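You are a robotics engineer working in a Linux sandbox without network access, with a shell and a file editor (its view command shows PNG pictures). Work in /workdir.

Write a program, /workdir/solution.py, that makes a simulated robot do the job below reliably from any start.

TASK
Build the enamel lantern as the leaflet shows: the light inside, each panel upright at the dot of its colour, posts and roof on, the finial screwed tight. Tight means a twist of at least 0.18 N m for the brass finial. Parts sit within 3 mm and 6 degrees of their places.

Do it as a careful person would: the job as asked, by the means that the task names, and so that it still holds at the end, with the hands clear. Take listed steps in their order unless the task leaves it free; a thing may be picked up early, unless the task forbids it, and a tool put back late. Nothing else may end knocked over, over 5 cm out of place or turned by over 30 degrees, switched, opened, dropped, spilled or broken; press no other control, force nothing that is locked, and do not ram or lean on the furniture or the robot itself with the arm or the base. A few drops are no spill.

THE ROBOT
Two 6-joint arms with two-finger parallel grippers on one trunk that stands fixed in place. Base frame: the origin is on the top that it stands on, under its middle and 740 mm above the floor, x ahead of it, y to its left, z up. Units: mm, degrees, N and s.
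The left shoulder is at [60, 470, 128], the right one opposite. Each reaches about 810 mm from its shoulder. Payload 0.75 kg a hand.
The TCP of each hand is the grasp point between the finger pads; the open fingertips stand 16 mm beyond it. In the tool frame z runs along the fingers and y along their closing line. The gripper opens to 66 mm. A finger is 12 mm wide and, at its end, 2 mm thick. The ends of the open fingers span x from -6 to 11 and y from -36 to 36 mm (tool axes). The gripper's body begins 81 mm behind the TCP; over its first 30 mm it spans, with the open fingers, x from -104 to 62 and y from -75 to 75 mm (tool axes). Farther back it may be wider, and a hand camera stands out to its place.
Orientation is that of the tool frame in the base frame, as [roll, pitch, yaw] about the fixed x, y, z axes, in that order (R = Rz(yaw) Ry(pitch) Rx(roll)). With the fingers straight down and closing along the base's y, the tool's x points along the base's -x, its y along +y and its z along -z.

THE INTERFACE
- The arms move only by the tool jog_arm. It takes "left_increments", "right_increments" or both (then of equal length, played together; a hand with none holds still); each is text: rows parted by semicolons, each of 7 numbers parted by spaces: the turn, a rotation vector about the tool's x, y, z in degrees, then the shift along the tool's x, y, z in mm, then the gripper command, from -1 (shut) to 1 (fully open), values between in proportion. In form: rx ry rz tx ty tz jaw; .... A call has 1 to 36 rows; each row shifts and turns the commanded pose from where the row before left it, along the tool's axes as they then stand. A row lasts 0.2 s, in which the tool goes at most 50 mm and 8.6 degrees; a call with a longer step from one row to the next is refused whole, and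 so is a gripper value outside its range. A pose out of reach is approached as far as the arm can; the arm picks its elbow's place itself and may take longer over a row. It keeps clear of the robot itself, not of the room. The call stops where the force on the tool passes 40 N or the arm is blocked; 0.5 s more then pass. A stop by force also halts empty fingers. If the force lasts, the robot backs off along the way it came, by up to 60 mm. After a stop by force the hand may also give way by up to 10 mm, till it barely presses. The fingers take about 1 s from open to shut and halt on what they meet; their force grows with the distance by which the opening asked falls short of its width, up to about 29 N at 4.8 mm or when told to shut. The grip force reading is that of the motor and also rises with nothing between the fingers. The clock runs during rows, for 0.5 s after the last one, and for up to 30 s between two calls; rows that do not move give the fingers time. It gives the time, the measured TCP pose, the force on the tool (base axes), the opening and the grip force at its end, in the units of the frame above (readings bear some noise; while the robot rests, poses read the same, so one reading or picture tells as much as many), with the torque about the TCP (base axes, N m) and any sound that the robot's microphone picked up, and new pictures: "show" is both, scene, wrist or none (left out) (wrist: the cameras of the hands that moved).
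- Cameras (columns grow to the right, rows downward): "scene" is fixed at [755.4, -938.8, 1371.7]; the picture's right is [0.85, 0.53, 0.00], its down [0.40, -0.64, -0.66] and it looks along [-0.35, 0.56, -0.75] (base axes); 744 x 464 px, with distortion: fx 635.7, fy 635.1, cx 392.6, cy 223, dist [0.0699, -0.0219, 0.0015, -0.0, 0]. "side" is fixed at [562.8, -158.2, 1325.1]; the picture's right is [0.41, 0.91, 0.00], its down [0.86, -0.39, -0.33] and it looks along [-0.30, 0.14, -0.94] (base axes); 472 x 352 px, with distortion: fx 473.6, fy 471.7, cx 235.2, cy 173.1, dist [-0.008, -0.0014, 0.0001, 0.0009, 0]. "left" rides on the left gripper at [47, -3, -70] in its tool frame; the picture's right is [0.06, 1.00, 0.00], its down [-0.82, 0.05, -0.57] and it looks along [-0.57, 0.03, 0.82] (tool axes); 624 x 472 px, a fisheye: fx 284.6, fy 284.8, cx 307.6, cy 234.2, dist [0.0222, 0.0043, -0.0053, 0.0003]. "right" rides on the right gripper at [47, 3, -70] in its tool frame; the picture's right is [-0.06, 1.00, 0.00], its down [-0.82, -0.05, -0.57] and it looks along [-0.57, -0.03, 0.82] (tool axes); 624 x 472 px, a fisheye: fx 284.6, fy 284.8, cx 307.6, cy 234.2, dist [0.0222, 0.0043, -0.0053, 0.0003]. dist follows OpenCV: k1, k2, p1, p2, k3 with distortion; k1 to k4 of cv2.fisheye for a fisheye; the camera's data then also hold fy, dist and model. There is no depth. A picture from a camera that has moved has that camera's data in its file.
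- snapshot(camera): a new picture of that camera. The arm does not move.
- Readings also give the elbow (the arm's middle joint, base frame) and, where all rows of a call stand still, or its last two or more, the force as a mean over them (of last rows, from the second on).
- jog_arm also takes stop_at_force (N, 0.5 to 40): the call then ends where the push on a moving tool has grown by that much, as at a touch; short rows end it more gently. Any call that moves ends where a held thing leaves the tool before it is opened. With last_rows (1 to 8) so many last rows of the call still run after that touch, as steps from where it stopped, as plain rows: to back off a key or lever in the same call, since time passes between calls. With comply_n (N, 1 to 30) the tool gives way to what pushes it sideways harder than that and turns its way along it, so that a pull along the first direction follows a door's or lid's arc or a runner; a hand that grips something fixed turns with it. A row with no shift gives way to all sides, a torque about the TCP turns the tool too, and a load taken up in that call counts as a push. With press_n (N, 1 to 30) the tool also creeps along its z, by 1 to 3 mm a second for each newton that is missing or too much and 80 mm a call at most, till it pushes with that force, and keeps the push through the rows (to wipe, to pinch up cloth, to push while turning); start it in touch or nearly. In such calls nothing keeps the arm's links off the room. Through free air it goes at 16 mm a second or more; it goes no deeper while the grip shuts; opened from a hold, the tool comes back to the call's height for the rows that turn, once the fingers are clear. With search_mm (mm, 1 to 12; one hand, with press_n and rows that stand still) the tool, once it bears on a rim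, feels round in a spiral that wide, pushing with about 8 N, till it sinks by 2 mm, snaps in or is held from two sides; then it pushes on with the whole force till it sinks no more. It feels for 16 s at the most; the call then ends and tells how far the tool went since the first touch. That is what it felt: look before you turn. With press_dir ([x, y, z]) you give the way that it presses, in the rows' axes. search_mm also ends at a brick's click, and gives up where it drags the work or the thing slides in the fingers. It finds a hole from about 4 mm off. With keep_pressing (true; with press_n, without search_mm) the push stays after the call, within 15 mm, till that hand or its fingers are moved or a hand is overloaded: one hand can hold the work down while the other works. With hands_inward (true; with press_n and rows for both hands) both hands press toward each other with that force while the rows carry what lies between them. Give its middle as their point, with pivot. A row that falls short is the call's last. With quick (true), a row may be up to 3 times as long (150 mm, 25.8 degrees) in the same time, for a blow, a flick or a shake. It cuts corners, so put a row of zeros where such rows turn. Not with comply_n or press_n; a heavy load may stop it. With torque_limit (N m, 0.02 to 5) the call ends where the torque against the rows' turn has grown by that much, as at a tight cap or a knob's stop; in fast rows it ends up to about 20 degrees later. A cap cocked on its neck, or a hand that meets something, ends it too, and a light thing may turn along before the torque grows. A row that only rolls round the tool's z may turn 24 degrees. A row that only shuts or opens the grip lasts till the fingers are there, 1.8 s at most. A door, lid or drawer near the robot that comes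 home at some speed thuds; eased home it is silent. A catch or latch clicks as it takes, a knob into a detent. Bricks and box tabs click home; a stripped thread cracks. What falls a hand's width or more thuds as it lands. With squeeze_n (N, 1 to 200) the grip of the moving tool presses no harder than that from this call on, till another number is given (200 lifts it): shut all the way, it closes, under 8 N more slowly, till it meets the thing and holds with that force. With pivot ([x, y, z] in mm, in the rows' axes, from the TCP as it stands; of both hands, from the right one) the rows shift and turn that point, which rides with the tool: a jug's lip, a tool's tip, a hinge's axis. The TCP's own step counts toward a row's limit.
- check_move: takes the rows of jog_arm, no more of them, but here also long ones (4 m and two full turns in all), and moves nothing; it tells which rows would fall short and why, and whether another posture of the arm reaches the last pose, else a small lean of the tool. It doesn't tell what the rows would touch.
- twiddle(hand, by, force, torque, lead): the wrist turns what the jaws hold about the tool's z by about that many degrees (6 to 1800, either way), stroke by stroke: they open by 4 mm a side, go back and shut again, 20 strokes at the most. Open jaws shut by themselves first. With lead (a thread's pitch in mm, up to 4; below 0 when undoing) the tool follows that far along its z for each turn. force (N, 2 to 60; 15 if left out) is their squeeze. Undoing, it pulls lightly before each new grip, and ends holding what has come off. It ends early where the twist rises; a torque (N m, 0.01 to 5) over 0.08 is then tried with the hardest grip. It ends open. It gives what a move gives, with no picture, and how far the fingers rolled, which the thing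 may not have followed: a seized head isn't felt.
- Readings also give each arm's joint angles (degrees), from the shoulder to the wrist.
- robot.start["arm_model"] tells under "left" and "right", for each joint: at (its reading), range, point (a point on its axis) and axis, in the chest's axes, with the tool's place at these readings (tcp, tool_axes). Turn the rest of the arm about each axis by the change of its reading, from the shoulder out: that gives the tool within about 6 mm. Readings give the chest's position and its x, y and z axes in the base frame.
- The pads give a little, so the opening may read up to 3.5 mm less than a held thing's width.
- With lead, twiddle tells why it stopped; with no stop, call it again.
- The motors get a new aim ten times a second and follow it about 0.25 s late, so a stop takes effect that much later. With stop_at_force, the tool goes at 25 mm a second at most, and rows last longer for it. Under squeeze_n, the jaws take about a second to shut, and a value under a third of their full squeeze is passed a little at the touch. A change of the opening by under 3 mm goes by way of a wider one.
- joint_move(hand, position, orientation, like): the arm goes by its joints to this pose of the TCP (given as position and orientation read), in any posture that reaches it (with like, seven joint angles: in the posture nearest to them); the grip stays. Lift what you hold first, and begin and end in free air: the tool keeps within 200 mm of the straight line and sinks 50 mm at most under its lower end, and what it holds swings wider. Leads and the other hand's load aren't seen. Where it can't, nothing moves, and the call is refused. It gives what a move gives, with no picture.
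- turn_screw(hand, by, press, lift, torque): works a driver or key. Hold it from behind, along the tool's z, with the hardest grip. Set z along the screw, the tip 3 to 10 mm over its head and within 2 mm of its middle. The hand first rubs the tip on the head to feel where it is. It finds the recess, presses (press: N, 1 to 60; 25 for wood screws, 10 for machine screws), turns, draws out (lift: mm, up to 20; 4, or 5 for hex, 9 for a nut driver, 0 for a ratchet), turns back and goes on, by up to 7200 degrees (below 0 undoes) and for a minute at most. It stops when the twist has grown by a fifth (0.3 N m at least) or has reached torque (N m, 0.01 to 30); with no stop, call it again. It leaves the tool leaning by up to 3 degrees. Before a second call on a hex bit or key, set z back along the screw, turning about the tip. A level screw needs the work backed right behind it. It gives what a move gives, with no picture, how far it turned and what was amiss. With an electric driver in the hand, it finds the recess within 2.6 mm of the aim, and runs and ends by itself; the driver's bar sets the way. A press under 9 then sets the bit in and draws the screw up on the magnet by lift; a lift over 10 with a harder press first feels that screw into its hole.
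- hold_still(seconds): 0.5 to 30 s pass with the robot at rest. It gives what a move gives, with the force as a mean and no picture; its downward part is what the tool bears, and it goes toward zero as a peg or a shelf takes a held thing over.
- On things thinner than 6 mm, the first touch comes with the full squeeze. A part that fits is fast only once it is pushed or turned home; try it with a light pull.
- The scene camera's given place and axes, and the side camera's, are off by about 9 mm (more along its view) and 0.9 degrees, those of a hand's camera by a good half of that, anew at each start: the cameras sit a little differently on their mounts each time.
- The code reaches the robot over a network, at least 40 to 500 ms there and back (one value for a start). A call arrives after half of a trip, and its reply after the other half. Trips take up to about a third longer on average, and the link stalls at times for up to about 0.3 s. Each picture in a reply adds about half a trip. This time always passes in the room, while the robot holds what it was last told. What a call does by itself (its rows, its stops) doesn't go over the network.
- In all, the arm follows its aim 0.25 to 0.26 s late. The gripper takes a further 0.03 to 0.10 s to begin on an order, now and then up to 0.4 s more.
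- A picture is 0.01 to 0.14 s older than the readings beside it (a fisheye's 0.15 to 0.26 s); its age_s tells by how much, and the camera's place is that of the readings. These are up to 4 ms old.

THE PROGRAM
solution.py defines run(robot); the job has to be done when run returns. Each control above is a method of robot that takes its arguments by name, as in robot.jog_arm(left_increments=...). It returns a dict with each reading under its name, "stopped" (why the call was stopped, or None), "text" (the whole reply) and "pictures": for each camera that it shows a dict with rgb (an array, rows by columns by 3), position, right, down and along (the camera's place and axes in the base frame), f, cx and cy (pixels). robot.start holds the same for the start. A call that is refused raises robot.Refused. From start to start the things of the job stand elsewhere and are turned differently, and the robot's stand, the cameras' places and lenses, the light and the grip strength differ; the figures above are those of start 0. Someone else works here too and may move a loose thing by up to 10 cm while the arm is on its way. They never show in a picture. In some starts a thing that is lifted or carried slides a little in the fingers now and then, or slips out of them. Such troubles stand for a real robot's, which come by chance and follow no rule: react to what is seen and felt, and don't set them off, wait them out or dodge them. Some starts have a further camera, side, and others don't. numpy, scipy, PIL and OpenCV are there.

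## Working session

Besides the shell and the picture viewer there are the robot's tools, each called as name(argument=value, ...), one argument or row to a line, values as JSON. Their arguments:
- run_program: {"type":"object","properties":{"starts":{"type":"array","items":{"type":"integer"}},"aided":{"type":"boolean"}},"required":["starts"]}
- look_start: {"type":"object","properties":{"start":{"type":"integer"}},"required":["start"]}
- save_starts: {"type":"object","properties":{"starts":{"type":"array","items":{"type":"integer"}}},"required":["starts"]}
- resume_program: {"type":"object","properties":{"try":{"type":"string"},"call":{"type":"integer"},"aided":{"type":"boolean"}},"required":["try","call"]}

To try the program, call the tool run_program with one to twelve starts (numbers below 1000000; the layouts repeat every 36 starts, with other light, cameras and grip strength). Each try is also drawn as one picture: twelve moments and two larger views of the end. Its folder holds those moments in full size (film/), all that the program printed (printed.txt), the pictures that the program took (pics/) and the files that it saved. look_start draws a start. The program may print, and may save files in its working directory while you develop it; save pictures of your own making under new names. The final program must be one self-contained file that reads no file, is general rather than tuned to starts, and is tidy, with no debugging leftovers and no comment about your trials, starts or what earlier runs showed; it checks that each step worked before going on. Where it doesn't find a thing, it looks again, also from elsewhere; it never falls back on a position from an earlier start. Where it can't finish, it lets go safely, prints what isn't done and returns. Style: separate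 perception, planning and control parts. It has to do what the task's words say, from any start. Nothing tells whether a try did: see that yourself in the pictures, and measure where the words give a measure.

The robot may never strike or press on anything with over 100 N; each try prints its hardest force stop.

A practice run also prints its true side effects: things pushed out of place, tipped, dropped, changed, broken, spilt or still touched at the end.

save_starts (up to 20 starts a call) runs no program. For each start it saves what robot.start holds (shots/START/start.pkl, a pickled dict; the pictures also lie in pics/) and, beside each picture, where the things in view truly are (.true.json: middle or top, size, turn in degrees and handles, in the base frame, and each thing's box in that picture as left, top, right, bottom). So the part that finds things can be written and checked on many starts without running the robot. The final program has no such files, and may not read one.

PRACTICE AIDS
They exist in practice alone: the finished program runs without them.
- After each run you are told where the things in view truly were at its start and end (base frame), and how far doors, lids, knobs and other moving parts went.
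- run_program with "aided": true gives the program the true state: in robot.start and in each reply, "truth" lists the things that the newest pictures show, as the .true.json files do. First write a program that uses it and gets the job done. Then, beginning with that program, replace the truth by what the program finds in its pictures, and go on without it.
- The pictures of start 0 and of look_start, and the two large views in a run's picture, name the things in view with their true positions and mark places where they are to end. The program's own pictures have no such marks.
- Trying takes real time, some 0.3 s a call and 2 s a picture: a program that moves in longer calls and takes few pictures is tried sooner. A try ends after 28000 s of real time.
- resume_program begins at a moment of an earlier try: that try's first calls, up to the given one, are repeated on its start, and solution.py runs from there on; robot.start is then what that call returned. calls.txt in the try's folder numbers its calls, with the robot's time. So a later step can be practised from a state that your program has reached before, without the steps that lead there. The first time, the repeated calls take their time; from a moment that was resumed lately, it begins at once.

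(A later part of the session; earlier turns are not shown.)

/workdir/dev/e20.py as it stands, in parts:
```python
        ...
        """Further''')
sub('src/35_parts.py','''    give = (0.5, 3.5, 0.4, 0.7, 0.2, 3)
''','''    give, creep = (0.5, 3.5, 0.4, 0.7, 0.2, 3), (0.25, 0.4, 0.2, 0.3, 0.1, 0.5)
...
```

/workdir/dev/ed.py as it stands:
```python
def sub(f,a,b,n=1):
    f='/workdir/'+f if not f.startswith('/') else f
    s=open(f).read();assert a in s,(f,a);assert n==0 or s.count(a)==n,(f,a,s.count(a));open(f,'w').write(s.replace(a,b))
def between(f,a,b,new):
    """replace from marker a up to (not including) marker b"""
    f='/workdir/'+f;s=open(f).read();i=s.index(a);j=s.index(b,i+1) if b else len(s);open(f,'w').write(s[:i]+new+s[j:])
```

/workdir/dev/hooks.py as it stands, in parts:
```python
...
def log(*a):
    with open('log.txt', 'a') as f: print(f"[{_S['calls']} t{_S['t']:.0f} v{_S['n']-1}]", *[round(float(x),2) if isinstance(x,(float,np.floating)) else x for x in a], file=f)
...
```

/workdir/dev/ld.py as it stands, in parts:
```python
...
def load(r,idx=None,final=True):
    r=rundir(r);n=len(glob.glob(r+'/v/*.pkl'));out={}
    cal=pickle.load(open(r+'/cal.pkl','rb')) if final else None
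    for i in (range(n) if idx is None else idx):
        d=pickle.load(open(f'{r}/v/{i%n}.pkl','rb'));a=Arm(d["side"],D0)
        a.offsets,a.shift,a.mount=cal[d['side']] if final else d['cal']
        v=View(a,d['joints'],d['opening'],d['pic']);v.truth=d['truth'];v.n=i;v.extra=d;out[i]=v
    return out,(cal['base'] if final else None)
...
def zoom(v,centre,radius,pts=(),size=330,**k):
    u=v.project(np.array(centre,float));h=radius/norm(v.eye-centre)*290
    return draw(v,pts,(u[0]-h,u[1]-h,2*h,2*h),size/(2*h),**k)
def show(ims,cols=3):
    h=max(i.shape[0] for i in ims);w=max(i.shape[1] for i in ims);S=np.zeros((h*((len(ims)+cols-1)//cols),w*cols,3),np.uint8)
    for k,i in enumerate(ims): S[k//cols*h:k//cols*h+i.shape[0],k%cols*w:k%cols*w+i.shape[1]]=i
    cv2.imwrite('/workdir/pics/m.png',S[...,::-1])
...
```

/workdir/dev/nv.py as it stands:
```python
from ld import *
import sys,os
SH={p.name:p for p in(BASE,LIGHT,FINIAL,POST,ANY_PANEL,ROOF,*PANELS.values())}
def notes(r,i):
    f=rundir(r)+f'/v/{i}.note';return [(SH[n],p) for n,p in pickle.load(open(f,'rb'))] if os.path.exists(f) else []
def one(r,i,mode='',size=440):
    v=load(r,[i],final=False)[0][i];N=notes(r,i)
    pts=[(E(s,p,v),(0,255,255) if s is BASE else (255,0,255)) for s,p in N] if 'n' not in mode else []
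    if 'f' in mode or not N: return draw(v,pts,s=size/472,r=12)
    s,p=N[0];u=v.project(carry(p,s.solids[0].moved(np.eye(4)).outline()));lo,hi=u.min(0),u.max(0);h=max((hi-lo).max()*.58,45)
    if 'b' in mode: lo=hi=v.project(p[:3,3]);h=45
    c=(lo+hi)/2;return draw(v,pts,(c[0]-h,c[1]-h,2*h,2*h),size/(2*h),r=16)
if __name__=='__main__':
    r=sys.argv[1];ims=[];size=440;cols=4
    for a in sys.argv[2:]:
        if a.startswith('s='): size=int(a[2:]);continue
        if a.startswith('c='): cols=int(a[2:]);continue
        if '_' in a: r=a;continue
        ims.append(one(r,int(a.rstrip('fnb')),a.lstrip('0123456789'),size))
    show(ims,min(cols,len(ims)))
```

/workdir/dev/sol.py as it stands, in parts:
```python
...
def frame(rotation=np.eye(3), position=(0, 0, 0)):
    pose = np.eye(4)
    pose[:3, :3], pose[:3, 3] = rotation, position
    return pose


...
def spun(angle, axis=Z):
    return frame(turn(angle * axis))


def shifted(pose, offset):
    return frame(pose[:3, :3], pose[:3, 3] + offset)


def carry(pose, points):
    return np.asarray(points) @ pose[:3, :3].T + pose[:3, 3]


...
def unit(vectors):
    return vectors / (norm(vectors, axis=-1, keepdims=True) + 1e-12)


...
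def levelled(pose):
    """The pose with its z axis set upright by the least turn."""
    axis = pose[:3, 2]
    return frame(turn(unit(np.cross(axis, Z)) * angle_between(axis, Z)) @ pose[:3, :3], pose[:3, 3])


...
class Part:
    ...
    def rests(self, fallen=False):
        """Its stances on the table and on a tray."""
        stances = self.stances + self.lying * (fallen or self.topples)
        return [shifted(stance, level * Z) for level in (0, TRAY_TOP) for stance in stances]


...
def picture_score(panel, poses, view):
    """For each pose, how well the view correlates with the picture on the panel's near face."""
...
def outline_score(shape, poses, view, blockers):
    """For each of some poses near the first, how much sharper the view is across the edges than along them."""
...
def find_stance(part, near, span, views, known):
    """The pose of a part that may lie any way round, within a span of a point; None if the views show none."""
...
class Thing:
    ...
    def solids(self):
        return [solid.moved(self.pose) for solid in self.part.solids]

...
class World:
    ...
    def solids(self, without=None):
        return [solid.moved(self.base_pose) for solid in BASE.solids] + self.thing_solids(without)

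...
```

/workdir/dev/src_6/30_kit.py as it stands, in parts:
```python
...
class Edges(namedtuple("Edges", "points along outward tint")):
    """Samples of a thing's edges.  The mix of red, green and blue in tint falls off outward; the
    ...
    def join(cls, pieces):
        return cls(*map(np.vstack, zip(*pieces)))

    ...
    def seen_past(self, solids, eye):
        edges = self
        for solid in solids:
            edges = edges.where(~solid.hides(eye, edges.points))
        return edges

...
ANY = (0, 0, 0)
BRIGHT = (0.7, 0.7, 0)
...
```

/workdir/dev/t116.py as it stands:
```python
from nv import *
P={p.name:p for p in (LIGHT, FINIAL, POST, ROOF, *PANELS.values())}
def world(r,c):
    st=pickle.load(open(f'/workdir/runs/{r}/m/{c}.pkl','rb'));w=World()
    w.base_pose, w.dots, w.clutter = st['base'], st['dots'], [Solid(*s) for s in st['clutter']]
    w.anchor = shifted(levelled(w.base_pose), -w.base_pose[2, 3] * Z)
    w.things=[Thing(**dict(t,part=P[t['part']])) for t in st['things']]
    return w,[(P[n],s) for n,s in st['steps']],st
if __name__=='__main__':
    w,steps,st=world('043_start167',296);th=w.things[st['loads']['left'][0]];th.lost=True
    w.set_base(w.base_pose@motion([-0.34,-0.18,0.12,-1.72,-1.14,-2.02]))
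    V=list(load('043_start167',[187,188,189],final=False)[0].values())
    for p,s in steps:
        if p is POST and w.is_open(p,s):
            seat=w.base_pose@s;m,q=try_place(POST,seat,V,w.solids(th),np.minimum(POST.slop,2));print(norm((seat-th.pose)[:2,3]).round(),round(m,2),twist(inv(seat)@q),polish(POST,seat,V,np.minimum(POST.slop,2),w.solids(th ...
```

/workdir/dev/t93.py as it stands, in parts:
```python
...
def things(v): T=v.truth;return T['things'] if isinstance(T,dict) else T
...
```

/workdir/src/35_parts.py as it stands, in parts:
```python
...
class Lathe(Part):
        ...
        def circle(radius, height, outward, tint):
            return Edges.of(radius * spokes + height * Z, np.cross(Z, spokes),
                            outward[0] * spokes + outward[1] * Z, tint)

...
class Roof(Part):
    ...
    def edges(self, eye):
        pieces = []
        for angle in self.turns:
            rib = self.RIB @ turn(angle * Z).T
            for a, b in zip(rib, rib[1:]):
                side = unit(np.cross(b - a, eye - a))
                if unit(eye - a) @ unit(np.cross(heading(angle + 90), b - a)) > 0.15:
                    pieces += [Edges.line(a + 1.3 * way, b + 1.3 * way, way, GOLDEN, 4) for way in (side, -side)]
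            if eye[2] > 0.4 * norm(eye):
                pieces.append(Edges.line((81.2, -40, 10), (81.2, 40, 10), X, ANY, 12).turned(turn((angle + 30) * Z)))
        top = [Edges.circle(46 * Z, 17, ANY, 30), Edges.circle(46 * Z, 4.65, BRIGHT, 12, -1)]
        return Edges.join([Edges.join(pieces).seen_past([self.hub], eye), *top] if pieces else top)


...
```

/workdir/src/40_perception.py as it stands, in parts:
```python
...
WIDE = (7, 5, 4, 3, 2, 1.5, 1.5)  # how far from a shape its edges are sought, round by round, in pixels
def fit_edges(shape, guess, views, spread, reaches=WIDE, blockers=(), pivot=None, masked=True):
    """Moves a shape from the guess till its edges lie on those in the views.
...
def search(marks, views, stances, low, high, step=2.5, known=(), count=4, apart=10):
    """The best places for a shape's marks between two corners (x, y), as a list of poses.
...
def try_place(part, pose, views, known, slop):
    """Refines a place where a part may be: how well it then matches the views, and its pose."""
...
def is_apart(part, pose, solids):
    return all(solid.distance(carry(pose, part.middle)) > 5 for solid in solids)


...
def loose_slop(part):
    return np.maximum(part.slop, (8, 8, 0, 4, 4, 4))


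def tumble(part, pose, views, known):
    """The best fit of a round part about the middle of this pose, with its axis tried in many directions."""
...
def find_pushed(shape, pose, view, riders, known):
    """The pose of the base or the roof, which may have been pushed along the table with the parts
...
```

```bash
cd /workdir/dev && cat > t124.py <<'EOF'
from t116 import *
import re,glob
cases=[]
for f in sorted(glob.glob('/workdir/runs/0[34]*/log.txt')):
    for l in open(f):
        m=re.match(r'\[(\d+) t\d+ v(\d+)\] inspect (\w+ panel) True \[(.*?)\] \[(.*?)\]',l)
        if m: cases.append((f.split('/')[-2],int(m[1]),int(m[2]),m[3],np.array(m[4].split(),float),np.array(m[5].split(),float)))
def getcase(c):
    ms=sorted(int(os.path.basename(p)[:-4]) for p in glob.glob(f'/workdir/runs/{c[0]}/m/*.pkl'))
    w,steps,st=world(c[0],[m for m in ms if m<c[1]][-1])
    L=[t for t in w.things if t.part.name==c[3]]
    held=[w.things[v[0]] for v in st['loads'].values() if v]
    th=([t for t in L if t.lost]+[t for t in L if t in held]+sorted(L,key=lambda t:norm(t.middle-c[4])))[0]
    V=list(load(c[0],[c[2]-2,c[2]-1,c[2]],final=False)[0].values())
    near=th.middle if norm((th.middle-c[4])[:2])<60 else c[4]+[8,-8,0]
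    return w,th,V,near
if __name__=='__main__':
    ims=[]
    sel=[c for c in cases if c[0][:3]>='037']
    for c in sel:
        try: w,th,V,near=getcase(c)
        except Exception as e: print(c[:3],'skip',e);continue
        t=time.time();p=find_stance(th.part,near,45,V,w.solids(th))
        if p is None: print(c[:4],None);continue
        print(c[:4],c[4],carry(p,th.part.middle),p[:3,2],[round(float(picture_score(th.part,p[None],v)[0]),2) for v in V],[round(float(outline_score(th.part,p[None],v,w.solids(th))[0]),2) for v in V],round(time.time()-t,1),flush=True)
        v=max(V,key=lambda v:abs(unit(v.eye-carry(p,th.part.middle))@p[:3,0]))
        ims.append(zoom(v,carry(p,th.part.middle),90,[(E(th.part,p,v),(255,0,255))],size=330,r=14,label=f'{c[0]} {c[1]}'))
    show(ims,5)
EOF
python3 t124.py
```

```text
('037_start133', 275, 170, 'teal panel') [118.22  61.07  74.97] [137.64  73.05  72.09] [ 0.22  0.32 -0.92] [0.1, 0.01, -0.02] [0.0, -0.04, 0.25] 0.5
('038_start144', 138, 96, 'teal panel') [144.69 -56.3   12.48] [144.69 -56.31  12.48] [0.8  0.57 0.17] [0.71, 0.7, 0.59] [0.54, 0.61, 0.48] 0.9
('038_start144', 184, 123, 'teal panel') [301.05  52.66  53.23] [292.03  59.69  59.58] [-0.34  0.29  0.89] [-0.04, 0.04, 0.07] [0.11, 0.19, -0.14] 0.7
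('038_start149', 87, 67, 'blue panel') [88.32 77.83  2.42] [88.32 77.81  2.39] [-0.95 -0.31 -0.  ] [0.55, 0.68, 0.72] [0.59, 0.62, 0.5] 0.8
('038_start155', 103, 69, 'blue panel') [  48.81 -191.93   66.25] [  48.81 -191.93   66.25] [-0. -0.  1.] [0.72, 0.05, 0.67] [0.39, 0.59, 0.47] 0.9
('042_start145', 58, 8, 'yellow panel') [126.6  -39.92   3.41] [126.56 -39.92   3.46] [-0.49  0.87 -0.01] [0.85, 0.72, 0.79] [0.66, 0.62, 0.64] 0.9
('042_start145', 84, 22, 'blue panel') [ -0.28 -81.18  31.56] [ -0.28 -81.18  31.56] [0.04 0.87 0.49] [0.74, 0.5, 0.69] [0.46, 0.57, 0.46] 0.9
('042_start145', 111, 37, 'teal panel') [ 183.68 -150.6    20.19] [ 183.68 -150.6    20.19] [-0.08 -0.98  0.21] [0.55, 0.57, 0.65] [0.47, 0.53, 0.53] 0.9
('042_start145', 146, 54, 'teal panel') [ 294.97 -206.55   22.66] [ 294.97 -206.55   22.66] [0.98 0.05 0.17] [0.68, 0.73, 0.75] [0.5, 0.56, 0.51] 0.9
('042_start145', 166, 63, 'teal panel') [ 340.16 -252.19    7.35] [ 340.2  -252.22    7.34] [ 0.97  0.1  -0.21] [0.76, 0.6, 0.59] [0.59, 0.51, 0.48] 0.9
('042_start145', 192, 73, 'teal panel') [278.54 -82.76   2.74] [278.54 -82.76   2.74] [0.73 0.69 0.  ] [0.7, 0.57, 0.49] [0.55, 0.48, 0.57] 0.9
('043_start158', 57, 43, 'teal panel') [ 199.93 -193.94   65.58] [ 199.93 -193.94   65.58] [-0. -0.  1.] [0.66, 0.35, 0.0] [0.43, 0.27, 0.64] 0.8
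('043_start163', 229, 115, 'yellow panel') [ 132.35 -262.08   66.65] [ 132.35 -262.08   66.65] [-0. -0.  1.] [0.61, 0.63, 0.65] [0.44, 0.37, 0.52] 0.9
('047_start177', 94, 65, 'teal panel') [ 184.26 -195.72   26.76] [ 184.26 -195.72   26.76] [1.   0.   0.01] [0.72, 0.59, 0.4] [0.6, 0.52, 0.47] 0.9
('048_start149', 78, 11, 'blue panel') [ 250.79 -275.17   16.95] [ 250.79 -275.17   16.95] [-1.   -0.02  0.02] [0.18, -0.06, 0.23] [0.23, 0.31, 0.09] 0.9
```

View /workdir/pics/m.png

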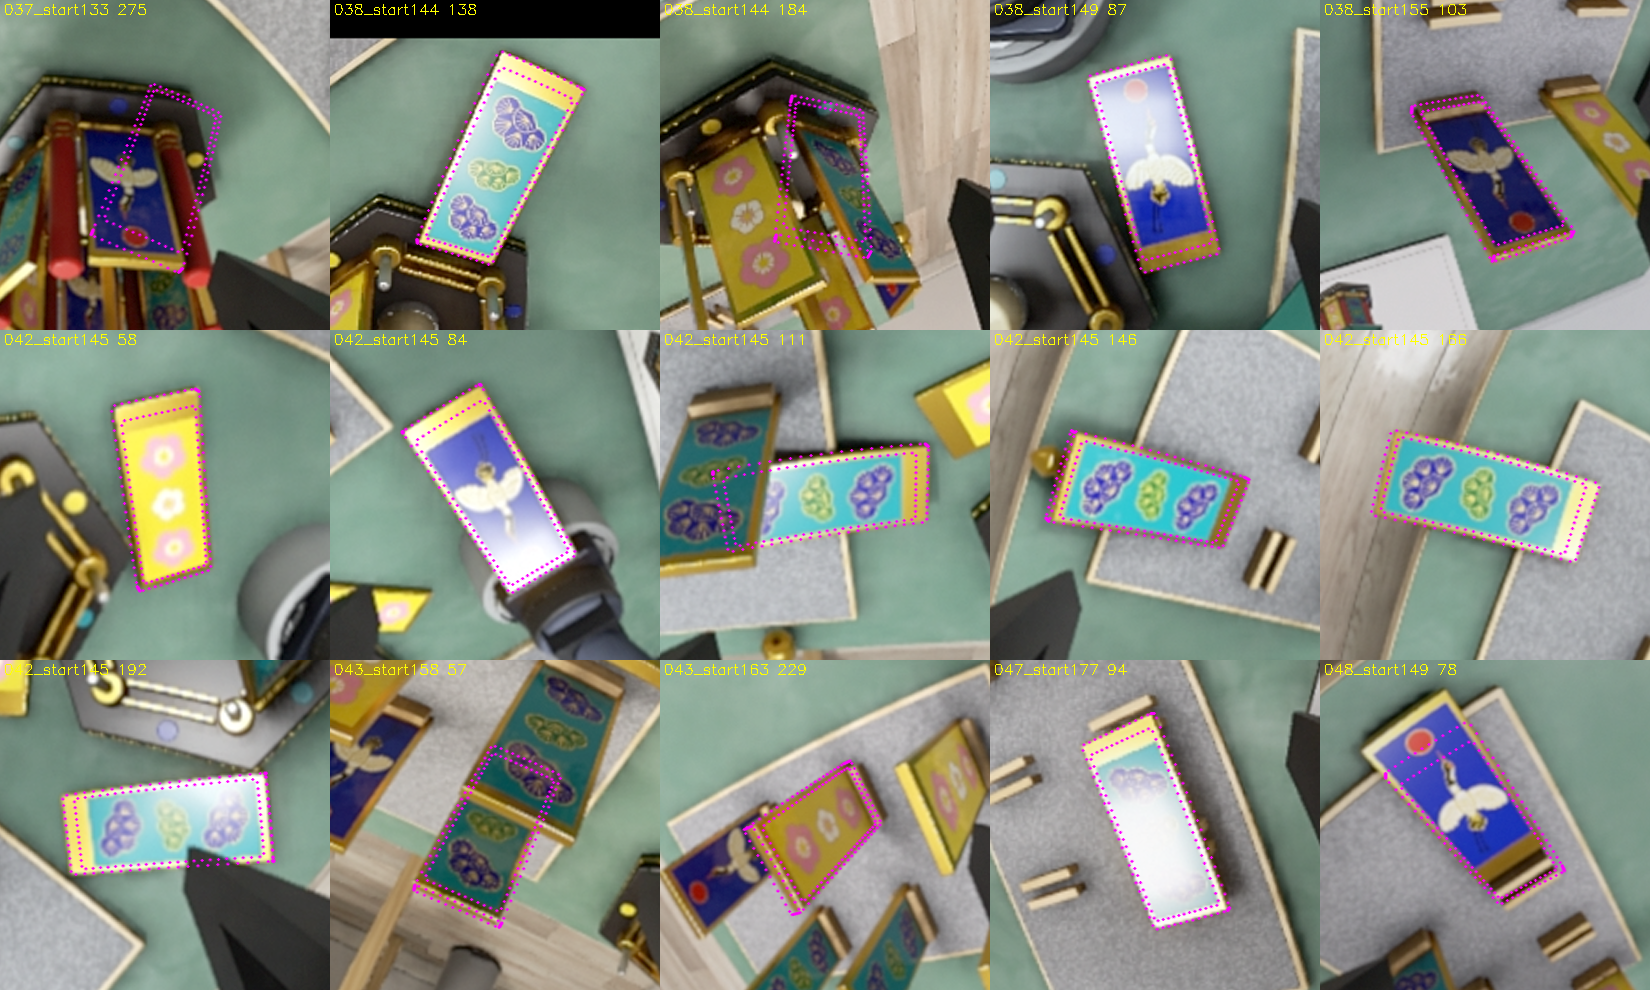

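```bash
cd /workdir/dev && cat > e200.py <<'EOF'
from ed import *
between('src/40_perception.py','def find_stance(','def find_pushed(','''def match_picture(panel, pose, views, known):
    """Slides a panel lengthwise, with either end up, to where the views show its picture: how well
    they then do, and its pose."""
    middle = frame(position=panel.middle)
    poses = np.array([pose @ middle @ shifted(spun(flip, X), shift * Z) @ inv(middle)
                      for flip in (0, 180) for shift in range(-36, 37, 3)])
    rough = poses[sum(picture_score(panel, poses, view) for view in views).argmax()]
    fit = fit_edges(panel, rough, views, loose_slop(panel), WIDE[2:], known, rough @ middle)
    return fit.share + max(picture_score(panel, fit.pose[None], view)[0] for view in views), fit.pose


def find_stance(part, near, span, views, known):
    """The pose of a part that may lie any way round, within a span of a point; None if the views show none."""
    poses = search(part.marks, views, part.rests(fallen=True), near[:2] - span, near[:2] + span, known=known, count=12)
    tried = [try_place(part, pose, views, known, loose_slop(part)) for pose in poses if is_apart(part, pose, known)]
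    if part.picture is not None:
        tried = [match_picture(part, pose, views, known) for match, pose in tried if match]
    match, pose = max(tried, key=lambda result: result[0], default=(0, None))
    log('  stance', match)
    if match >= 1 and part.topples:
        fit = tumble(part, pose, views, known)
        log('  tumble', fit.share, fit.support)
        match, pose = 2 * fit.share, fit.pose
    if match < 1:
        return None
    if pose[2, 2] > 0 and norm(pose[:2, 2]) * part.height < 5:
        return levelled(pose @ frame(position=part.middle)) @ frame(position=-part.middle)
    return pose


''')
EOF
python3 e200.py && cd .. && python3 build.py && cd dev && cat > t125.py <<'EOF'
from t124 import *
ims=[]
for c in cases:
    try: w,th,V,near=getcase(c)
    except Exception as e: print(c[:3],'skip',e);continue
    part=th.part;known=w.solids(th)
    poses = search(part.marks, V, part.rests(fallen=True), near[:2] - 45, near[:2] + 45, known=known, count=12)
    tried = [try_place(part, pose, V, known, loose_slop(part)) for pose in poses if is_apart(part, pose, known)]
    T=sorted([match_picture(part,p,V,known) for m,p in tried if m],key=lambda r:-r[0])
    if not T: print(c[:4],None);continue
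    m,p=T[0]
    print(c[:3],c[4],carry(p,part.middle),p[:3,2],round(m,2),[round(float(picture_score(th.part,p[None],v)[0]),2) for v in V],'next',[round(m2,2) for m2,q in T if norm((q-p)[:3,3])>5][:1],flush=True)
EOF
python3 t125.py
```

```text
2630 lines
('031_start73', 57, 43) [ 120.77 -278.2    63.03] [ 120.94 -277.89   66.68] [-0.08 -0.    1.  ] 1.68 [0.74, 0.66, 0.7] next [np.float64(1.0)]
('031_start73', 68, 49) [  51.45 -283.11   66.78] [  51.52 -283.08   66.79] [ 0.01 -0.    1.  ] 1.63 [0.67, 0.69, 0.62] next [np.float64(1.29)]
('031_start88', 83, 59) [ 204.36 -269.49   66.44] [ 204.27 -269.5    66.43] [-0.15 -0.    0.99] 1.62 [0.7, -0.04, 0.8] next [np.float64(1.32)]
('036_start115', 217, 148) [292.71 117.28  65.07] [271.79 111.82  64.03] [-0.08  0.02  1.  ] 0.61 [0.05, -0.18, -0.01] next [np.float64(0.59)]
('036_start115', 337, 222, 'teal panel') None
('036_start115', 345, 228, 'teal panel') None
('036_start117', 85, 62) [ 199.58 -190.73   66.21] [ 199.6  -190.73   66.21] [0. 0. 1.] 1.59 [0.7, 0.45, 0.27] next [np.float64(0.77)]
('036_start117', 93, 68) [ 199.95 -190.74   66.08] [ 199.96 -190.73   66.09] [-0. -0.  1.] 1.59 [0.7, 0.49, 0.29] next [np.float64(0.7)]
('036_start117', 101, 74) [ 199.79 -190.36   66.26] [ 199.78 -190.36   66.26] [-0. -0.  1.] 1.6 [0.7, 0.47, 0.28] next [np.float64(0.64)]
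('036_start117', 109, 80) [ 199.64 -190.6    66.18] [ 199.66 -190.6    66.17] [ 0. -0.  1.] 1.63 [0.72, 0.48, 0.28] next [np.float64(0.74)]
('036_start120', 53, 42) [ 210.01 -180.92   66.21] [ 206.56 -179.13   66.43] [ 0.02 -0.01  1.  ] 1.55 [0.74, -0.07, 0.35] next [np.float64(1.37)]
('036_start120', 61, 48) [ 209.99 -180.69   66.03] [ 207.63 -179.44   66.17] [-0. -0.  1.] 1.49 [0.69, 0.03, 0.35] next [np.float64(1.37)]
('036_start120', 69, 54) [ 204.98 -178.26   66.38] [ 206.31 -179.     66.38] [ 0.02 -0.01  1.  ] 1.55 [0.75, -0.1, 0.34] next [np.float64(1.34)]
('036_start120', 77, 60) [ 206.35 -178.91   66.3 ] [ 204.11 -177.6    66.03] [ 0.05 -0.03  1.  ] 1.67 [0.8, -0.04, 0.34] next [np.float64(1.5)]
('037_start133', 275, 170) [118.22  61.07  74.97] [118.7   61.29  75.12] [ 0.12 -0.14  0.98] 0.97 [0.13, 0.36, -0.01] next [np.float64(0.36)]
('038_start144', 138, 96) [144.69 -56.3   12.48] [144.29 -56.58  12.3 ] [0.81 0.57 0.17] 1.55 [0.71, 0.69, 0.59] next [np.float64(0.6)]
('038_start144', 184, 123) [301.05  52.66  53.23] [287.35  88.01  43.71] [-0.    0.02  1.  ] 0.7 [0.31, 0.03, 0.08] next [np.float64(0.58)]
('038_start149', 87, 67) [88.32 77.83  2.42] [88.6  77.93  2.5 ] [-0.95 -0.31 -0.01] 1.6 [0.55, 0.69, 0.72] next [np.float64(0.7)]
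('038_start155', 103, 69) [  48.81 -191.93   66.25] [  48.75 -191.91   66.3 ] [-0.02 -0.    1.  ] 1.65 [0.73, -0.04, 0.72] next [np.float64(0.77)]
('042_start145', 58, 8) [126.6  -39.92   3.41] [126.52 -39.98   3.5 ] [-0.49  0.87 -0.01] 1.71 [0.85, 0.72, 0.79] next [np.float64(1.05)]
('042_start145', 84, 22) [ -0.28 -81.18  31.56] [ -0.38 -82.61  30.53] [0.04 0.86 0.5 ] 1.64 [0.78, 0.49, 0.75] next [np.float64(1.08)]
('042_start145', 111, 37) [ 183.68 -150.6    20.19] [ 182.92 -160.73   22.38] [ 0.08  0.98 -0.2 ] 1.33 [0.55, 0.62, 0.67] next [np.float64(1.07)]
('042_start145', 146, 54) [ 294.97 -206.55   22.66] [ 293.67 -206.71   22.47] [0.98 0.05 0.18] 1.6 [0.69, 0.72, 0.75] next [np.float64(1.14)]
('042_start145', 166, 63) [ 340.16 -252.19    7.35] [ 348.38 -251.32    4.3 ] [-0.97 -0.1   0.23] 1.58 [0.77, 0.59, 0.58] next [np.float64(0.69)]
('042_start145', 192, 73) [278.54 -82.76   2.74] [285.66 -75.95   2.67] [-0.72 -0.69  0.  ] 1.34 [0.71, 0.6, 0.49] next [np.float64(0.62)]
('043_start158', 57, 43) [ 199.93 -193.94   65.58] [ 198.95 -193.48   66.33] [ 0.01 -0.01  1.  ] 1.56 [0.72, 0.3, -0.08] next [np.float64(1.46)]
('043_start163', 229, 115) [ 132.35 -262.08   66.65] [ 131.89 -262.23   78.6 ] [-0. -0. -1.] 1.45 [0.7, 0.71, 0.59] next [np.float64(1.25)]
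('047_start177', 94, 65) [ 184.26 -195.72   26.76] [ 183.78 -195.79   26.46] [1.   0.   0.01] 1.52 [0.72, 0.57, 0.4] next [np.float64(1.47)]
('048_start149', 78, 11) [ 250.79 -275.17   16.95] [ 270.24 -274.5    15.09] [ 1.    0.01 -0.04] 1.4 [0.75, 0.48, 0.39] next [np.float64(0.97)]
```

```bash
cd /workdir/dev && cat > e201.py <<'EOF'
from ed import *
between('src/40_perception.py','def match_picture(','def find_stance(','''def match_picture(panel, pose, flip, views, known):
    """Turns a panel in its plane and slides it lengthwise to where the views show its picture: how
    well they then match it, and its pose."""
    middle = frame(position=panel.middle)
    poses = np.array([pose @ middle @ shifted(spun(flip, X), shift * Z) @ inv(middle) for shift in range(-36, 37, 2)])
    rough = poses[sum(picture_score(panel, poses, view) for view in views).argmax()]
    fit = fit_edges(panel, rough, views, loose_slop(panel), WIDE[2:], known, rough @ middle)
    return fit.share + max(picture_score(panel, fit.pose[None], view)[0] for view in views), fit.pose


''')
sub('src/40_perception.py','''[match_picture(part, pose, views, known) for match, pose in tried if match]''','''[match_picture(part, pose, flip, views, known) for match, pose in tried if match for flip in (0, 180)]''')
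EOF
python3 e201.py && cd .. && python3 build.py && cd dev && sed -i 's/match_picture(part,p,V,known) for m,p in tried if m\]/match_picture(part,p,f,V,known) for m,p in tried if m for f in (0,180)]/' t125.py && time python3 t125.py
```

```text
2629 linesTraceback (most recent call last):
  File "/workdir/dev/t125.py", line 9, in <module>
    T=sorted([match_picture(part,p,f,V,known) for m,p in tried if m for f in (0,180)],key=lambda r:-r[0])
              ~~~~~~~~~~~~~^^^^^^^^^^^^^^^^^^
  File "/workdir/dev/sol.py", line 1121, in match_picture
    fit = fit_edges(panel, rough, views, loose_slop(panel), WIDE[2:], known, rough @ middle)
  File "/workdir/dev/sol.py", line 876, in fit_edges
    shown = [view.edges_of(shape, pose, blockers) if masked else shape.edges(None) for view in views]
             ~~~~~~~~~~~~~^^^^^^^^^^^^^^^^^^^^^^^
  File "/workdir/dev/sol.py", line 803, in edges_of
    edges = shape.edges(carry(inv(pose), self.eye))
  File "/workdir/dev/sol.py", line 663, in edges
    return Edges.join(pieces)
           ~~~~~~~~~~^^^^^^^^
  File "/workdir/dev/sol.py", line 308, in join
    return cls(*map(np.vstack, zip(*pieces)))
TypeError: Edges.__new__() missing 4 required positional arguments: 'points', 'along', 'outward', and 'tint'

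real	0m1.558s
user	0m1.672s
sys	0m0.052s
```

```bash
cd /workdir && cat src/30_kit.py src/60_control.py
```

```text
# ----------------------------------------------------------------------------------------------
# Models of the kit
# ----------------------------------------------------------------------------------------------

class Edges(namedtuple("Edges", "points along outward tint")):
    """Samples of a thing's edges.  The mix of red, green and blue in tint falls off outward; the
    shorter the tint, the more any other change of colour counts too."""

    @classmethod
    def of(cls, points, along, outward, tint):
        return cls(*(np.broadcast_to(np.asarray(a, float), np.shape(points))
                     for a in (points, along, outward, tint)))

    @classmethod
    def line(cls, a, b, outward, tint, count):
        points = np.linspace(a, b, 2 * count + 1)[1::2]
        return cls.of(points, unit(np.subtract(b, a)), outward, tint)

    @classmethod
    def circle(cls, centre, radius, tint, count, outward=1):
        spokes = heading(np.arange(count) * 360 / count)
        return cls.of(np.add(centre, radius * spokes), np.cross(Z, spokes), outward * spokes, tint)

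    @classmethod
    def join(cls, pieces):
        return cls(*map(np.vstack, zip(*pieces)))

    def turned(self, rotation):
        return Edges(self.points @ rotation.T, self.along @ rotation.T, self.outward @ rotation.T, self.tint)

    def moved(self, pose):
        return self.turned(pose[:3, :3])._replace(points=carry(pose, self.points))

    def where(self, keep):
        return Edges(*(a[keep] for a in self))

    def seen_past(self, solids, eye):
        edges = self
        for solid in solids:
            edges = edges.where(~solid.hides(eye, edges.points))
        return edges

    def drop(self, changes):
        """How much these changes of colour, one for each sample, look like the edge."""
        return (changes * self.tint).sum(-1) + np.maximum(1 - norm(self.tint, axis=1), 0) * norm(changes, axis=-1)


ANY = (0, 0, 0)
BRIGHT = (0.7, 0.7, 0)
DARK = (-0.58, -0.58, -0.58)
GOLDEN = (0.6, 0.35, -0.72)
GLOSSY = (0.2, 0.12, -0.24)
RED = (0.45, -0.45, 0)


class Fingers:
    """Both fingers as their own camera sees them."""

    def __init__(self, opening):
        self.corners = {name: np.add(at, opening / 2 * Y) for name, at in FINGER.items()}

    def edges(self, eye):
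        one = Edges.join([Edges.line(self.corners[a], self.corners[b], outward, DARK, count)
                          for a, b, outward, count in (("heel", "far tip", -Y, 18),
                                                       ("far tip", "near tip", Z - Y, 5),
                                                       ("nail", "back", X + Y, 18),
                                                       ("window 1", "window 2", -X, 6),
                                                       ("window 3", "window 4", Z, 6))])
        return Edges.join([one, one.turned(np.diag([1, -1, 1]))])

    def outlines(self):
        corners = [self.corners[name] for name in ("heel", "far tip", "near tip", "nail", "back")]
        inner = corners[1][1]
        corners += [(x, inner + y, z) for x, y, z in
                    ((27, 10, -42), (27, 34, -42), (22, 34, -70), (-20, 34, -75), (-26, 7, -75))]
        one = np.vstack([np.linspace(a, b, 8) for a, b in zip(corners, np.roll(corners, -1, 0))])
        return one, one * [1, -1, 1]


class Base:
    """The base, with its frame on the table and x toward a corner."""
    name = "base"
    PLATE, RAIL_TOP, PIN_TOP, ROD_TOP = 18.0, 29.0, 53.0, 187.0
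    SLOT, DOT, PIN = 57.15, 71.74, 66.0
    SIDES = np.arange(30, 390, 60)
    CORNERS = np.arange(0, 360, 60)
    plate = Solid.cylinder(92, 0, 18)
    rod = Solid.cylinder(4, 0, ROD_TOP)

    def __init__(self, with_rod=True):
        self.with_rod, self.middle = with_rod, self.RAIL_TOP * Z
        side = [Edges.circle((self.DOT, 0, self.PLATE), 5.35, ANY, 12),
                Edges.line((79.7, -40, self.PLATE), (79.7, 40, self.PLATE), X, ANY, 12)]
        side += [Edges.line((x, -20, self.RAIL_TOP), (x, 20, self.RAIL_TOP), way * X, BRIGHT, 10)
                 for x, way in ((50.77, -1), (53.56, 1), (60.74, -1), (63.56, 1))]
        corner = [Edges.circle((self.PIN, 0, self.RAIL_TOP), 8.04, BRIGHT, 20),
                  Edges.circle((self.PIN, 0, self.PIN_TOP), 2.15, BRIGHT, 8)]
        sector = Edges.join([Edges.join(side).turned(turn(30 * Z)), *corner])
        self.all_edges = Edges.join([sector.turned(turn(a * Z)) for a in self.CORNERS])
        self.pins = [Solid.cylinder(3.3, 0, self.PIN_TOP, at) for at in self.PIN * heading(self.CORNERS)]
        self.solids = [self.plate, Solid.cylinder(72, 0, self.RAIL_TOP), self.rod, *self.pins]
        self.marks = [("gleam", 1, self.hexagon((52.2, 62.1), self.RAIL_TOP)),
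                      ("gleam", -1, self.hexagon((42, 57.15, 70), self.RAIL_TOP)),
                      ("brass", 0.3, self.hexagon((52.2, 62.1), self.RAIL_TOP)),
                      ("grey", 0.3, self.hexagon((30, 42, 75), self.PLATE))]

    def slot(self, index):
        return spun(self.SIDES[index]) @ frame(position=(self.SLOT, 0, self.PLATE))

    def pin(self, index):
        return spun(self.CORNERS[index]) @ frame(position=(self.PIN, 0, self.RAIL_TOP))

    def dot(self, index):
        return carry(spun(self.SIDES[index]), rings((0, 2.5), (self.PLATE,), 4) + self.DOT * X)

    def hexagon(self, apothems, height):
        return np.array([turn(a * Z) @ (x, y, height) for a in self.SIDES for x in apothems
                         for y in np.linspace(-0.5 * x, 0.5 * x, 5)])

    def edges(self, eye):
        low = self.all_edges.seen_past([self.rod], eye)
        return Edges.join([low, self.rod_edges(eye)]) if self.with_rod else low

    def rod_edges(self, eye):
        across = unit(np.cross(Z, eye))
        cap = Edges.circle(self.ROD_TOP * Z, 3.1, ANY, 36)
        return Edges.join([cap.where(cap.outward @ eye < 0),
                           *(Edges.line(3.65 * side + 110 * Z, 3.65 * side + 184 * Z, side, GOLDEN, 18)
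                             for side in (across, -across))])


# ----------------------------------------------------------------------------------------------
# Control: moving an arm
# ----------------------------------------------------------------------------------------------

# How far each joint trails its command because of friction.
PLAY = np.array([0.4, 0.8, 0.45, 0.25, 0.3, 0.4])
SWING = np.array([0.6, 0.5, 0.5, 0.6, 0.6, 0.8])  # how far each swings out to take up that play
MOST_SAG = 25.0  # a hand that ends farther from its aim has met something


class Hand:
    """Drives one arm through lists of joint readings, making up for the joints' friction."""

    def __init__(self, robot, side):
        self.robot, self.side = robot, side
        self.arm = Arm(side, robot.start)
        self.read(robot.start)
        self.aim = self.joints  # the readings that the present command should lead to
        self.slack = np.zeros(6)  # which way each joint trails, from -1 to 1
        self.asked_opening = FULL_OPENING
        self.thing, self.held = None, None  # what is in the fingers, and its pose in the tool frame
        self.imprint = None  # how a panel looked there when it was first seen

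    def read(self, reply):
        self.reply = reply
        self.joints = self.arm.drawn_joints(self.arm.read_pose(reply))
        self.opening = reply[self.side + "_opening"]

    @property
    def pose(self):
        return self.arm.pose(self.joints)

    @property
    def wrist(self):
        """The last joint's angle, counted about the tool's z axis."""
        return self.arm.sign * self.aim[5]

    @property
    def twisting(self):
        """The torque with which the motor turns the tool about its z axis."""
        return -self.pose[:3, 2] @ self.reply[self.side + "_ft_torque"]

    @property
    def loaded(self):
        """Whether the thing is still in the fingers, if only by a narrow end."""
        return self.thing is not None and 0.4 < self.opening / self.thing.part.width < 1.15

    @property
    def firm(self):
        """Whether the opening is that of the thing where it is meant to be gripped."""
        return self.loaded and -3.2 < self.opening - self.thing.part.width < 2.5

    def router(self, world):
        if self.thing is None:
            return Router(self.arm, world.obstacles(), self.asked_opening)
        return carrier(self.arm, world, self.thing, self.held)

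    def view(self):
        """The picture that came with the last reply."""
        return View(self.arm, self.joints, self.opening, self.reply["pictures"][self.side])

    def rows(self, path):
        rows, before = [], self.arm.drawn_pose(self.aim + PLAY * self.slack)
        for joints in path:
            self.slack = np.clip(self.slack + (joints - self.aim) / 0.08, -1, 1)
            self.aim = joints
            pose = self.arm.drawn_pose(joints + PLAY * self.slack)
            rows.append(np.r_[twist(inv(before) @ pose), self.asked_opening / FULL_OPENING * 2 - 1])
            before = pose
        return np.array(rows)

    def play(self, path, heed=1.0, look=False, **options):
        """Goes through the readings, one a row.  Later moves make up for the share `heed` of the miss
        at the end: all of it after a long move, half after a repeated one, none after a touch."""
        aim, slack = self.aim, self.slack
        rows = self.rows([*path, *[path[-1]] * 5] if look else path)
        if norm(rows[:, :3], axis=1).max() > 8.5 or norm(rows[:, 3:6], axis=1).max() > 49:
            options["quick"] = True
        for first in range(0, len(rows), 36):
            if look and first + 36 >= len(rows):
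                options["show"] = "wrist"
            text = ";".join(" ".join(f"{value:.4f}" for value in row) for row in rows[first:first + 36])
            try:
                self.read(self.robot.jog_arm(**{self.side + "_increments": text}, **options))
            except self.robot.Refused as refusal:
                self.aim, self.slack = self.joints if first else aim, slack
                raise Trouble(f"the {self.side} arm does not move: {refusal}") from refusal
            if self.reply["stopped"]:
                self.aim, self.slack = self.joints, np.zeros(6)
                raise Stop(f"the {self.side} arm {self.reply['stopped']}")
        if heed and norm((self.arm.pose(self.aim) - self.pose)[:3, 3]) > MOST_SAG:
            raise Stop(f"the {self.side} arm is held back")
        self.aim = self.aim + heed * (self.joints - self.aim)
        return self.view() if look else None

    def paced(self, leg, speed=1.0):
        """Rows along a leg that begin and end gently."""
        leg = np.array(leg)
        length = sum(rows_needed(self.arm, a, b) for a, b in zip(leg, leg[1:])) / speed
        count = int(np.ceil(length + min(2, 2 * np.sqrt(length))))
        pace = np.minimum(np.minimum(np.arange(count) + 1, count - np.arange(count)), 3)
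        at = np.cumsum(pace) / pace.sum() * (len(leg) - 1)
        return list(np.array([np.interp(at, np.arange(len(leg)), column) for column in leg.T]).T)

    def travel(self, router, goal, speed=1.0, look=False):
        legs = router.any_route(self.joints, goal)
        if legs is None:
            raise Trouble(f"there is no free way for the {self.side} arm")
        return self.play([joints for leg in legs for joints in self.paced(leg, speed)], look=look)

    def reach(self, pose):
        joints = self.arm.joints(pose, spare=-4)
        if joints is None:
            raise Trouble(f"the {self.side} arm does not reach that far")
        return joints

    def line(self, start, poses, pitch):
        """Rows from these readings straight through the poses, about pitch apart."""
        path = [start]
        for pose in poses:
            step = twist(inv(self.arm.pose(path[-1])) @ pose)
            leg = straight(self.arm, path[-1], pose, int(max(norm(step[3:]), 3 * norm(step[:3])) / pitch) + 1)
            if leg is None:
                raise Trouble(f"the {self.side} arm does not reach that far")
            path += leg[1:]
        return path[1:]

    def slide(self, poses, pitch, **options):
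        return self.play(self.line(self.aim, poses, pitch), **options)

    def run_in(self, poses, back=(), **options):
        """Goes by way of `back` to the first pose, swings out a little and comes slowly through the
        rest.  Each joint so arrives from one side, and friction acts the same on every try."""
        first = self.reach(poses[0])
        ahead = self.line(first, poses[1:], 2.5)
        way = np.where(ahead[len(ahead) // 2] - first < -0.1, -1, 1)
        swing = [first - part * SWING * way for part in (0.5, 1, 1, 0.67, 0.33, 0)]
        return self.play(self.line(self.aim, [*back, poses[0]], 7) + swing + ahead, **options)

    def arrive(self, router, pose):
        """Travels to a pose and comes the last of the way slowly from above; returns the view there."""
        goal = self.reach(pose)
        above = self.arm.joints(shifted(pose, 10 * Z), spare=-3)
        if above is None or router.clearance(above) < min(router.clearance(goal), 4):
            return self.travel(router, goal, look=True)
        self.travel(router, above)
        return self.run_in([self.arm.pose(above), pose], look=True)

    def rise(self, height, **options):
        """Goes straight up by that much, or as far as the arm reaches."""
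        start = self.pose
        while height > 3 and self.arm.joints(shifted(start, height * Z), spare=-3) is None:
            height -= 3
        return self.slide([shifted(start, height * Z)], 5, **options)

    def sink(self, depth, pitch):
        """Lowers the command by that much, whether the hand can follow or not."""
        self.slide([shifted(self.arm.pose(self.aim), -depth * Z)], pitch, heed=0)

    def roll(self, angle, pace, about=np.zeros(3), advance=0.0, **options):
        """Turns the hand about a line along its fingers through a point in the tool frame."""
        start = self.arm.pose(self.aim) @ frame(position=about)
        path = [self.reach(start @ spun(part * angle) @ frame(position=part * advance * Z - about))
                for part in np.linspace(0, 1, int(abs(angle) / pace) + 2)[1:]]
        self.play(path, heed=0, **options)

    def spread(self):
        """Lets empty fingers open fully with the next move, which clears the camera's view."""
        if self.thing is None:
            self.asked_opening = FULL_OPENING

    def pause(self):
        """Lets the arm come to rest."""
        self.play([self.aim] * 5, heed=0)

    def set_opening(self, opening):
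        self.asked_opening = min(opening, FULL_OPENING)
        self.play([self.aim], heed=0)
```

```bash
cd /workdir/dev && cat > e202.py <<'EOF'
from ed import *
sub('src/30_kit.py','''        return cls(*map(np.vstack, zip(*pieces)))''','''        return cls(*map(np.vstack, zip(np.zeros((4, 0, 3)), *pieces)))''')
sub('src/35_parts.py','''        top = [Edges.circle(46 * Z, 17, ANY, 30), Edges.circle(46 * Z, 4.65, BRIGHT, 12, -1)]
        return Edges.join([Edges.join(pieces).seen_past([self.hub], eye), *top] if pieces else top)''','''        return Edges.join([Edges.join(pieces).seen_past([self.hub], eye),
                           Edges.circle(46 * Z, 17, ANY, 30), Edges.circle(46 * Z, 4.65, BRIGHT, 12, -1)])''')
EOF
python3 e202.py && cd .. && python3 build.py && cd dev && time python3 t125.py; cat ../src/10_geometry.py
```

```text
2629 lines
('031_start73', 57, 43) [ 120.77 -278.2    63.03] [ 120.87 -277.88   66.67] [-0.08 -0.    1.  ] 1.67 [0.73, 0.67, 0.69] next [np.float64(1.61)]
('031_start73', 68, 49) [  51.45 -283.11   66.78] [  51.52 -283.08   66.79] [ 0.01 -0.    1.  ] 1.63 [0.67, 0.69, 0.62] next [np.float64(1.46)]
('031_start88', 83, 59) [ 204.36 -269.49   66.44] [ 204.27 -269.5    66.43] [-0.15 -0.    0.99] 1.62 [0.7, -0.04, 0.8] next [np.float64(1.34)]
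('036_start115', 217, 148) [292.71 117.28  65.07] [306.4  117.12  41.  ] [ 0.15  0.04 -0.99] 0.67 [0.06, 0.08, 0.21] next [np.float64(0.61)]
('036_start115', 337, 222, 'teal panel') None
('036_start115', 345, 228, 'teal panel') None
('036_start117', 85, 62) [ 199.58 -190.73   66.21] [ 199.61 -190.73   66.21] [0. 0. 1.] 1.59 [0.7, 0.45, 0.27] next [np.float64(1.4)]
('036_start117', 93, 68) [ 199.95 -190.74   66.08] [ 199.96 -190.73   66.09] [-0.  0.  1.] 1.59 [0.7, 0.49, 0.29] next [np.float64(1.39)]
('036_start117', 101, 74) [ 199.79 -190.36   66.26] [ 199.79 -190.36   66.26] [-0. -0.  1.] 1.6 [0.7, 0.47, 0.28] next [np.float64(1.36)]
('036_start117', 109, 80) [ 199.64 -190.6    66.18] [ 199.66 -190.6    66.17] [ 0. -0.  1.] 1.63 [0.72, 0.48, 0.28] next [np.float64(1.44)]
('036_start120', 53, 42) [ 210.01 -180.92   66.21] [ 206.61 -179.16   66.43] [ 0.02 -0.01  1.  ] 1.55 [0.74, -0.06, 0.35] next [np.float64(1.41)]
('036_start120', 61, 48) [ 209.99 -180.69   66.03] [ 207.63 -179.45   66.17] [-0. -0.  1.] 1.49 [0.69, 0.03, 0.35] next [np.float64(1.37)]
('036_start120', 69, 54) [ 204.98 -178.26   66.38] [ 206.13 -178.89   66.36] [ 0.03 -0.01  1.  ] 1.65 [0.76, -0.1, 0.34] next [np.float64(1.5)]
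('036_start120', 77, 60) [ 206.35 -178.91   66.3 ] [ 204.45 -177.79   66.21] [ 0.05 -0.03  1.  ] 1.66 [0.79, -0.05, 0.34] next [np.float64(1.61)]
('037_start133', 275, 170) [118.22  61.07  74.97] [118.46  61.23  74.96] [ 0.13 -0.14  0.98] 0.97 [0.11, 0.36, -0.01] next [np.float64(0.86)]
('038_start144', 138, 96) [144.69 -56.3   12.48] [152.38 -50.88  14.07] [-0.81 -0.56 -0.18] 1.56 [0.72, 0.62, 0.55] next [np.float64(1.55)]
('038_start144', 184, 123) [301.05  52.66  53.23] [287.51  88.21  46.22] [-0.01  0.01  1.  ] 0.71 [0.31, 0.04, 0.09] next [np.float64(0.69)]
('038_start149', 87, 67) [88.32 77.83  2.42] [88.6  77.93  2.5 ] [-0.95 -0.31 -0.01] 1.6 [0.55, 0.69, 0.72] next [np.float64(1.24)]
('038_start155', 103, 69) [  48.81 -191.93   66.25] [  48.75 -191.91   66.3 ] [-0.02 -0.    1.  ] 1.65 [0.73, -0.04, 0.72] next [np.float64(1.33)]
('042_start145', 58, 8) [126.6  -39.92   3.41] [126.52 -39.98   3.5 ] [-0.49  0.87 -0.01] 1.71 [0.85, 0.72, 0.79] next [np.float64(1.41)]
('042_start145', 84, 22) [ -0.28 -81.18  31.56] [ -0.38 -82.6   30.54] [0.04 0.86 0.5 ] 1.65 [0.78, 0.49, 0.75] next [np.float64(1.17)]
('042_start145', 111, 37) [ 183.68 -150.6    20.19] [ 183.65 -150.59   20.15] [-0.08 -0.98  0.21] 1.47 [0.55, 0.57, 0.65] next [np.float64(1.34)]
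('042_start145', 146, 54) [ 294.97 -206.55   22.66] [ 293.67 -206.71   22.47] [0.98 0.05 0.18] 1.6 [0.69, 0.72, 0.75] next [np.float64(1.42)]
('042_start145', 166, 63) [ 340.16 -252.19    7.35] [ 340.17 -252.44    7.7 ] [ 0.96  0.11 -0.25] 1.61 [0.76, 0.56, 0.53] next [np.float64(1.58)]
('042_start145', 192, 73) [278.54 -82.76   2.74] [278.02 -83.32   2.8 ] [0.73 0.69 0.  ] 1.56 [0.69, 0.56, 0.48] next [np.float64(1.34)]
('043_start158', 57, 43) [ 199.93 -193.94   65.58] [ 198.88 -193.47   66.04] [ 0.01 -0.01  1.  ] 1.55 [0.71, 0.3, -0.08] next [np.float64(1.44)]
('043_start163', 229, 115) [ 132.35 -262.08   66.65] [ 132.54 -262.15   66.62] [-0.04 -0.01  1.  ] 1.47 [0.62, 0.56, 0.67] next [np.float64(1.45)]
('047_start177', 94, 65) [ 184.26 -195.72   26.76] [ 183.78 -195.79   26.46] [1.   0.   0.01] 1.52 [0.72, 0.57, 0.4] next [np.float64(1.48)]
('048_start149', 78, 11) [ 250.79 -275.17   16.95] [ 270.15 -274.54   15.01] [ 1.    0.02 -0.04] 1.42 [0.75, 0.5, 0.4] next [np.float64(1.13)]
"""Builds the enamel lantern with two arms, guided by their hand cameras.

The file has five parts: geometry, models (of the robot and of the kit), perception, planning and
control; the job at the end ties them together.  Units are mm, degrees, N and s.  A pose is a 4 x 4
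matrix, and a twist is six numbers: a rotation vector, then a shift.
"""
import contextlib
import itertools
from collections import namedtuple
from dataclasses import dataclass
from functools import cached_property

import cv2
import numpy as np
from numpy.linalg import inv, norm
from scipy.optimize import least_squares, linear_sum_assignment
from scipy.spatial.transform import Rotation


class Trouble(Exception):
    """A step did not work out; the text says what was seen or felt."""


class Stop(Trouble):
    """The robot ended a move early."""


# ----------------------------------------------------------------------------------------------
# Geometry
# ----------------------------------------------------------------------------------------------

X, Y, Z = np.eye(3)


def turn(vector):
    """The rotation matrix of a rotation vector."""
    return cv2.Rodrigues(np.radians(np.asarray(vector, float)))[0]


def frame(rotation=np.eye(3), position=(0, 0, 0)):
    pose = np.eye(4)
    pose[:3, :3], pose[:3, 3] = rotation, position
    return pose


def motion(six):
    return frame(turn(six[:3]), six[3:])


def motions(sixes):
    poses = np.tile(np.eye(4), (len(sixes), 1, 1))
    poses[:, :3, :3], poses[:, :3, 3] = Rotation.from_rotvec(sixes[:, :3], degrees=True).as_matrix(), sixes[:, 3:]
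    return poses


def twist(pose):
    return np.r_[Rotation.from_matrix(pose[:3, :3]).as_rotvec(degrees=True), pose[:3, 3]]


def spun(angle, axis=Z):
    return frame(turn(angle * axis))


def shifted(pose, offset):
    return frame(pose[:3, :3], pose[:3, 3] + offset)


def carry(pose, points):
    return np.asarray(points) @ pose[:3, :3].T + pose[:3, 3]


def carry_each(poses, points):
    return points @ poses[:, :3, :3].transpose(0, 2, 1) + poses[:, None, :3, 3]


def ramp(values, zero, one):
    return np.clip((values - zero) / (one - zero), 0, 1)


def unit(vectors):
    return vectors / (norm(vectors, axis=-1, keepdims=True) + 1e-12)


def heading(angle):
    """Level unit vectors at these angles from the x axis."""
    angle = np.radians(angle)
    return np.stack([np.cos(angle), np.sin(angle), np.zeros_like(angle)], -1)


def bearing(vector):
    return np.degrees(np.arctan2(vector[1], vector[0]))


def angle_between(a, b):
    return np.degrees(np.arctan2(norm(np.cross(a, b)), np.dot(a, b)))


def wrapped(angle, period=360):
    return (angle + period / 2) % period - period / 2


def levelled(pose):
    """The pose with its z axis set upright by the least turn."""
    axis = pose[:3, 2]
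    return frame(turn(unit(np.cross(axis, Z)) * angle_between(axis, Z)) @ pose[:3, :3], pose[:3, 3])


class Solid(namedtuple("Solid", "pose half rounding")):
    """A box about its pose whose upright edges are rounded, so that it can also be a cylinder."""

    @classmethod
    def box(cls, low, high):
        low, high = np.array(low, float), np.array(high, float)
        return cls(frame(position=(low + high) / 2), (high - low) / 2, 0)

    @classmethod
    def cylinder(cls, radius, bottom, top, at=(0, 0)):
        half = np.array([radius, radius, (top - bottom) / 2])
        return cls(frame(position=(at[0], at[1], (top + bottom) / 2)), half, radius)

    def moved(self, pose):
        return Solid(pose @ self.pose, self.half, self.rounding)

    def local(self, points):
        return (points - self.pose[:3, 3]) @ self.pose[:3, :3]

    def distance(self, points):
        """How far the points lie outside; negative inside."""
        over = abs(self.local(points)) - self.half
        x, y, z = over[..., 0] + self.rounding, over[..., 1] + self.rounding, over[..., 2]
        side = (np.hypot(np.maximum(x, 0), np.maximum(y, 0)) + np.minimum(np.maximum(x, y), 0)
                - self.rounding)
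        return np.hypot(np.maximum(side, 0), np.maximum(z, 0)) + np.minimum(np.maximum(side, z), 0)

    def hides(self, eye, points, margin=1.0):
        """Which points lie behind the solid, seen from the eye."""
        start = self.local(eye)
        rays = self.local(points) - start + 1e-9
        half = self.half + margin
        low, high = (-half - start) / rays, (half - start) / rays
        enter = np.maximum(np.minimum(low, high).max(1), 0)
        leave = np.minimum(np.maximum(low, high).min(1), 1 - 3 / norm(rays, axis=1))
        hidden = enter < leave
        if self.rounding:
            nearest = np.clip(-(rays[:, :2] @ start[:2]) / (rays[:, :2] ** 2).sum(1), enter, leave)
            hidden &= norm(start[:2] + nearest[:, None] * rays[:, :2], axis=1) < half[0]
        return hidden

    def outline(self):
        """Points whose convex hull is the solid."""
        if self.rounding:
            ring = self.rounding * heading(np.arange(0, 360, 30))
            points = np.vstack([ring + self.half[2] * Z, ring - self.half[2] * Z])
        else:
            points = np.array(list(itertools.product((-1, 1), repeat=3))) * self.half
        return carry(self.pose, points)


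real	0m43.569s
user	0m42.123s
sys	0m0.314s
```

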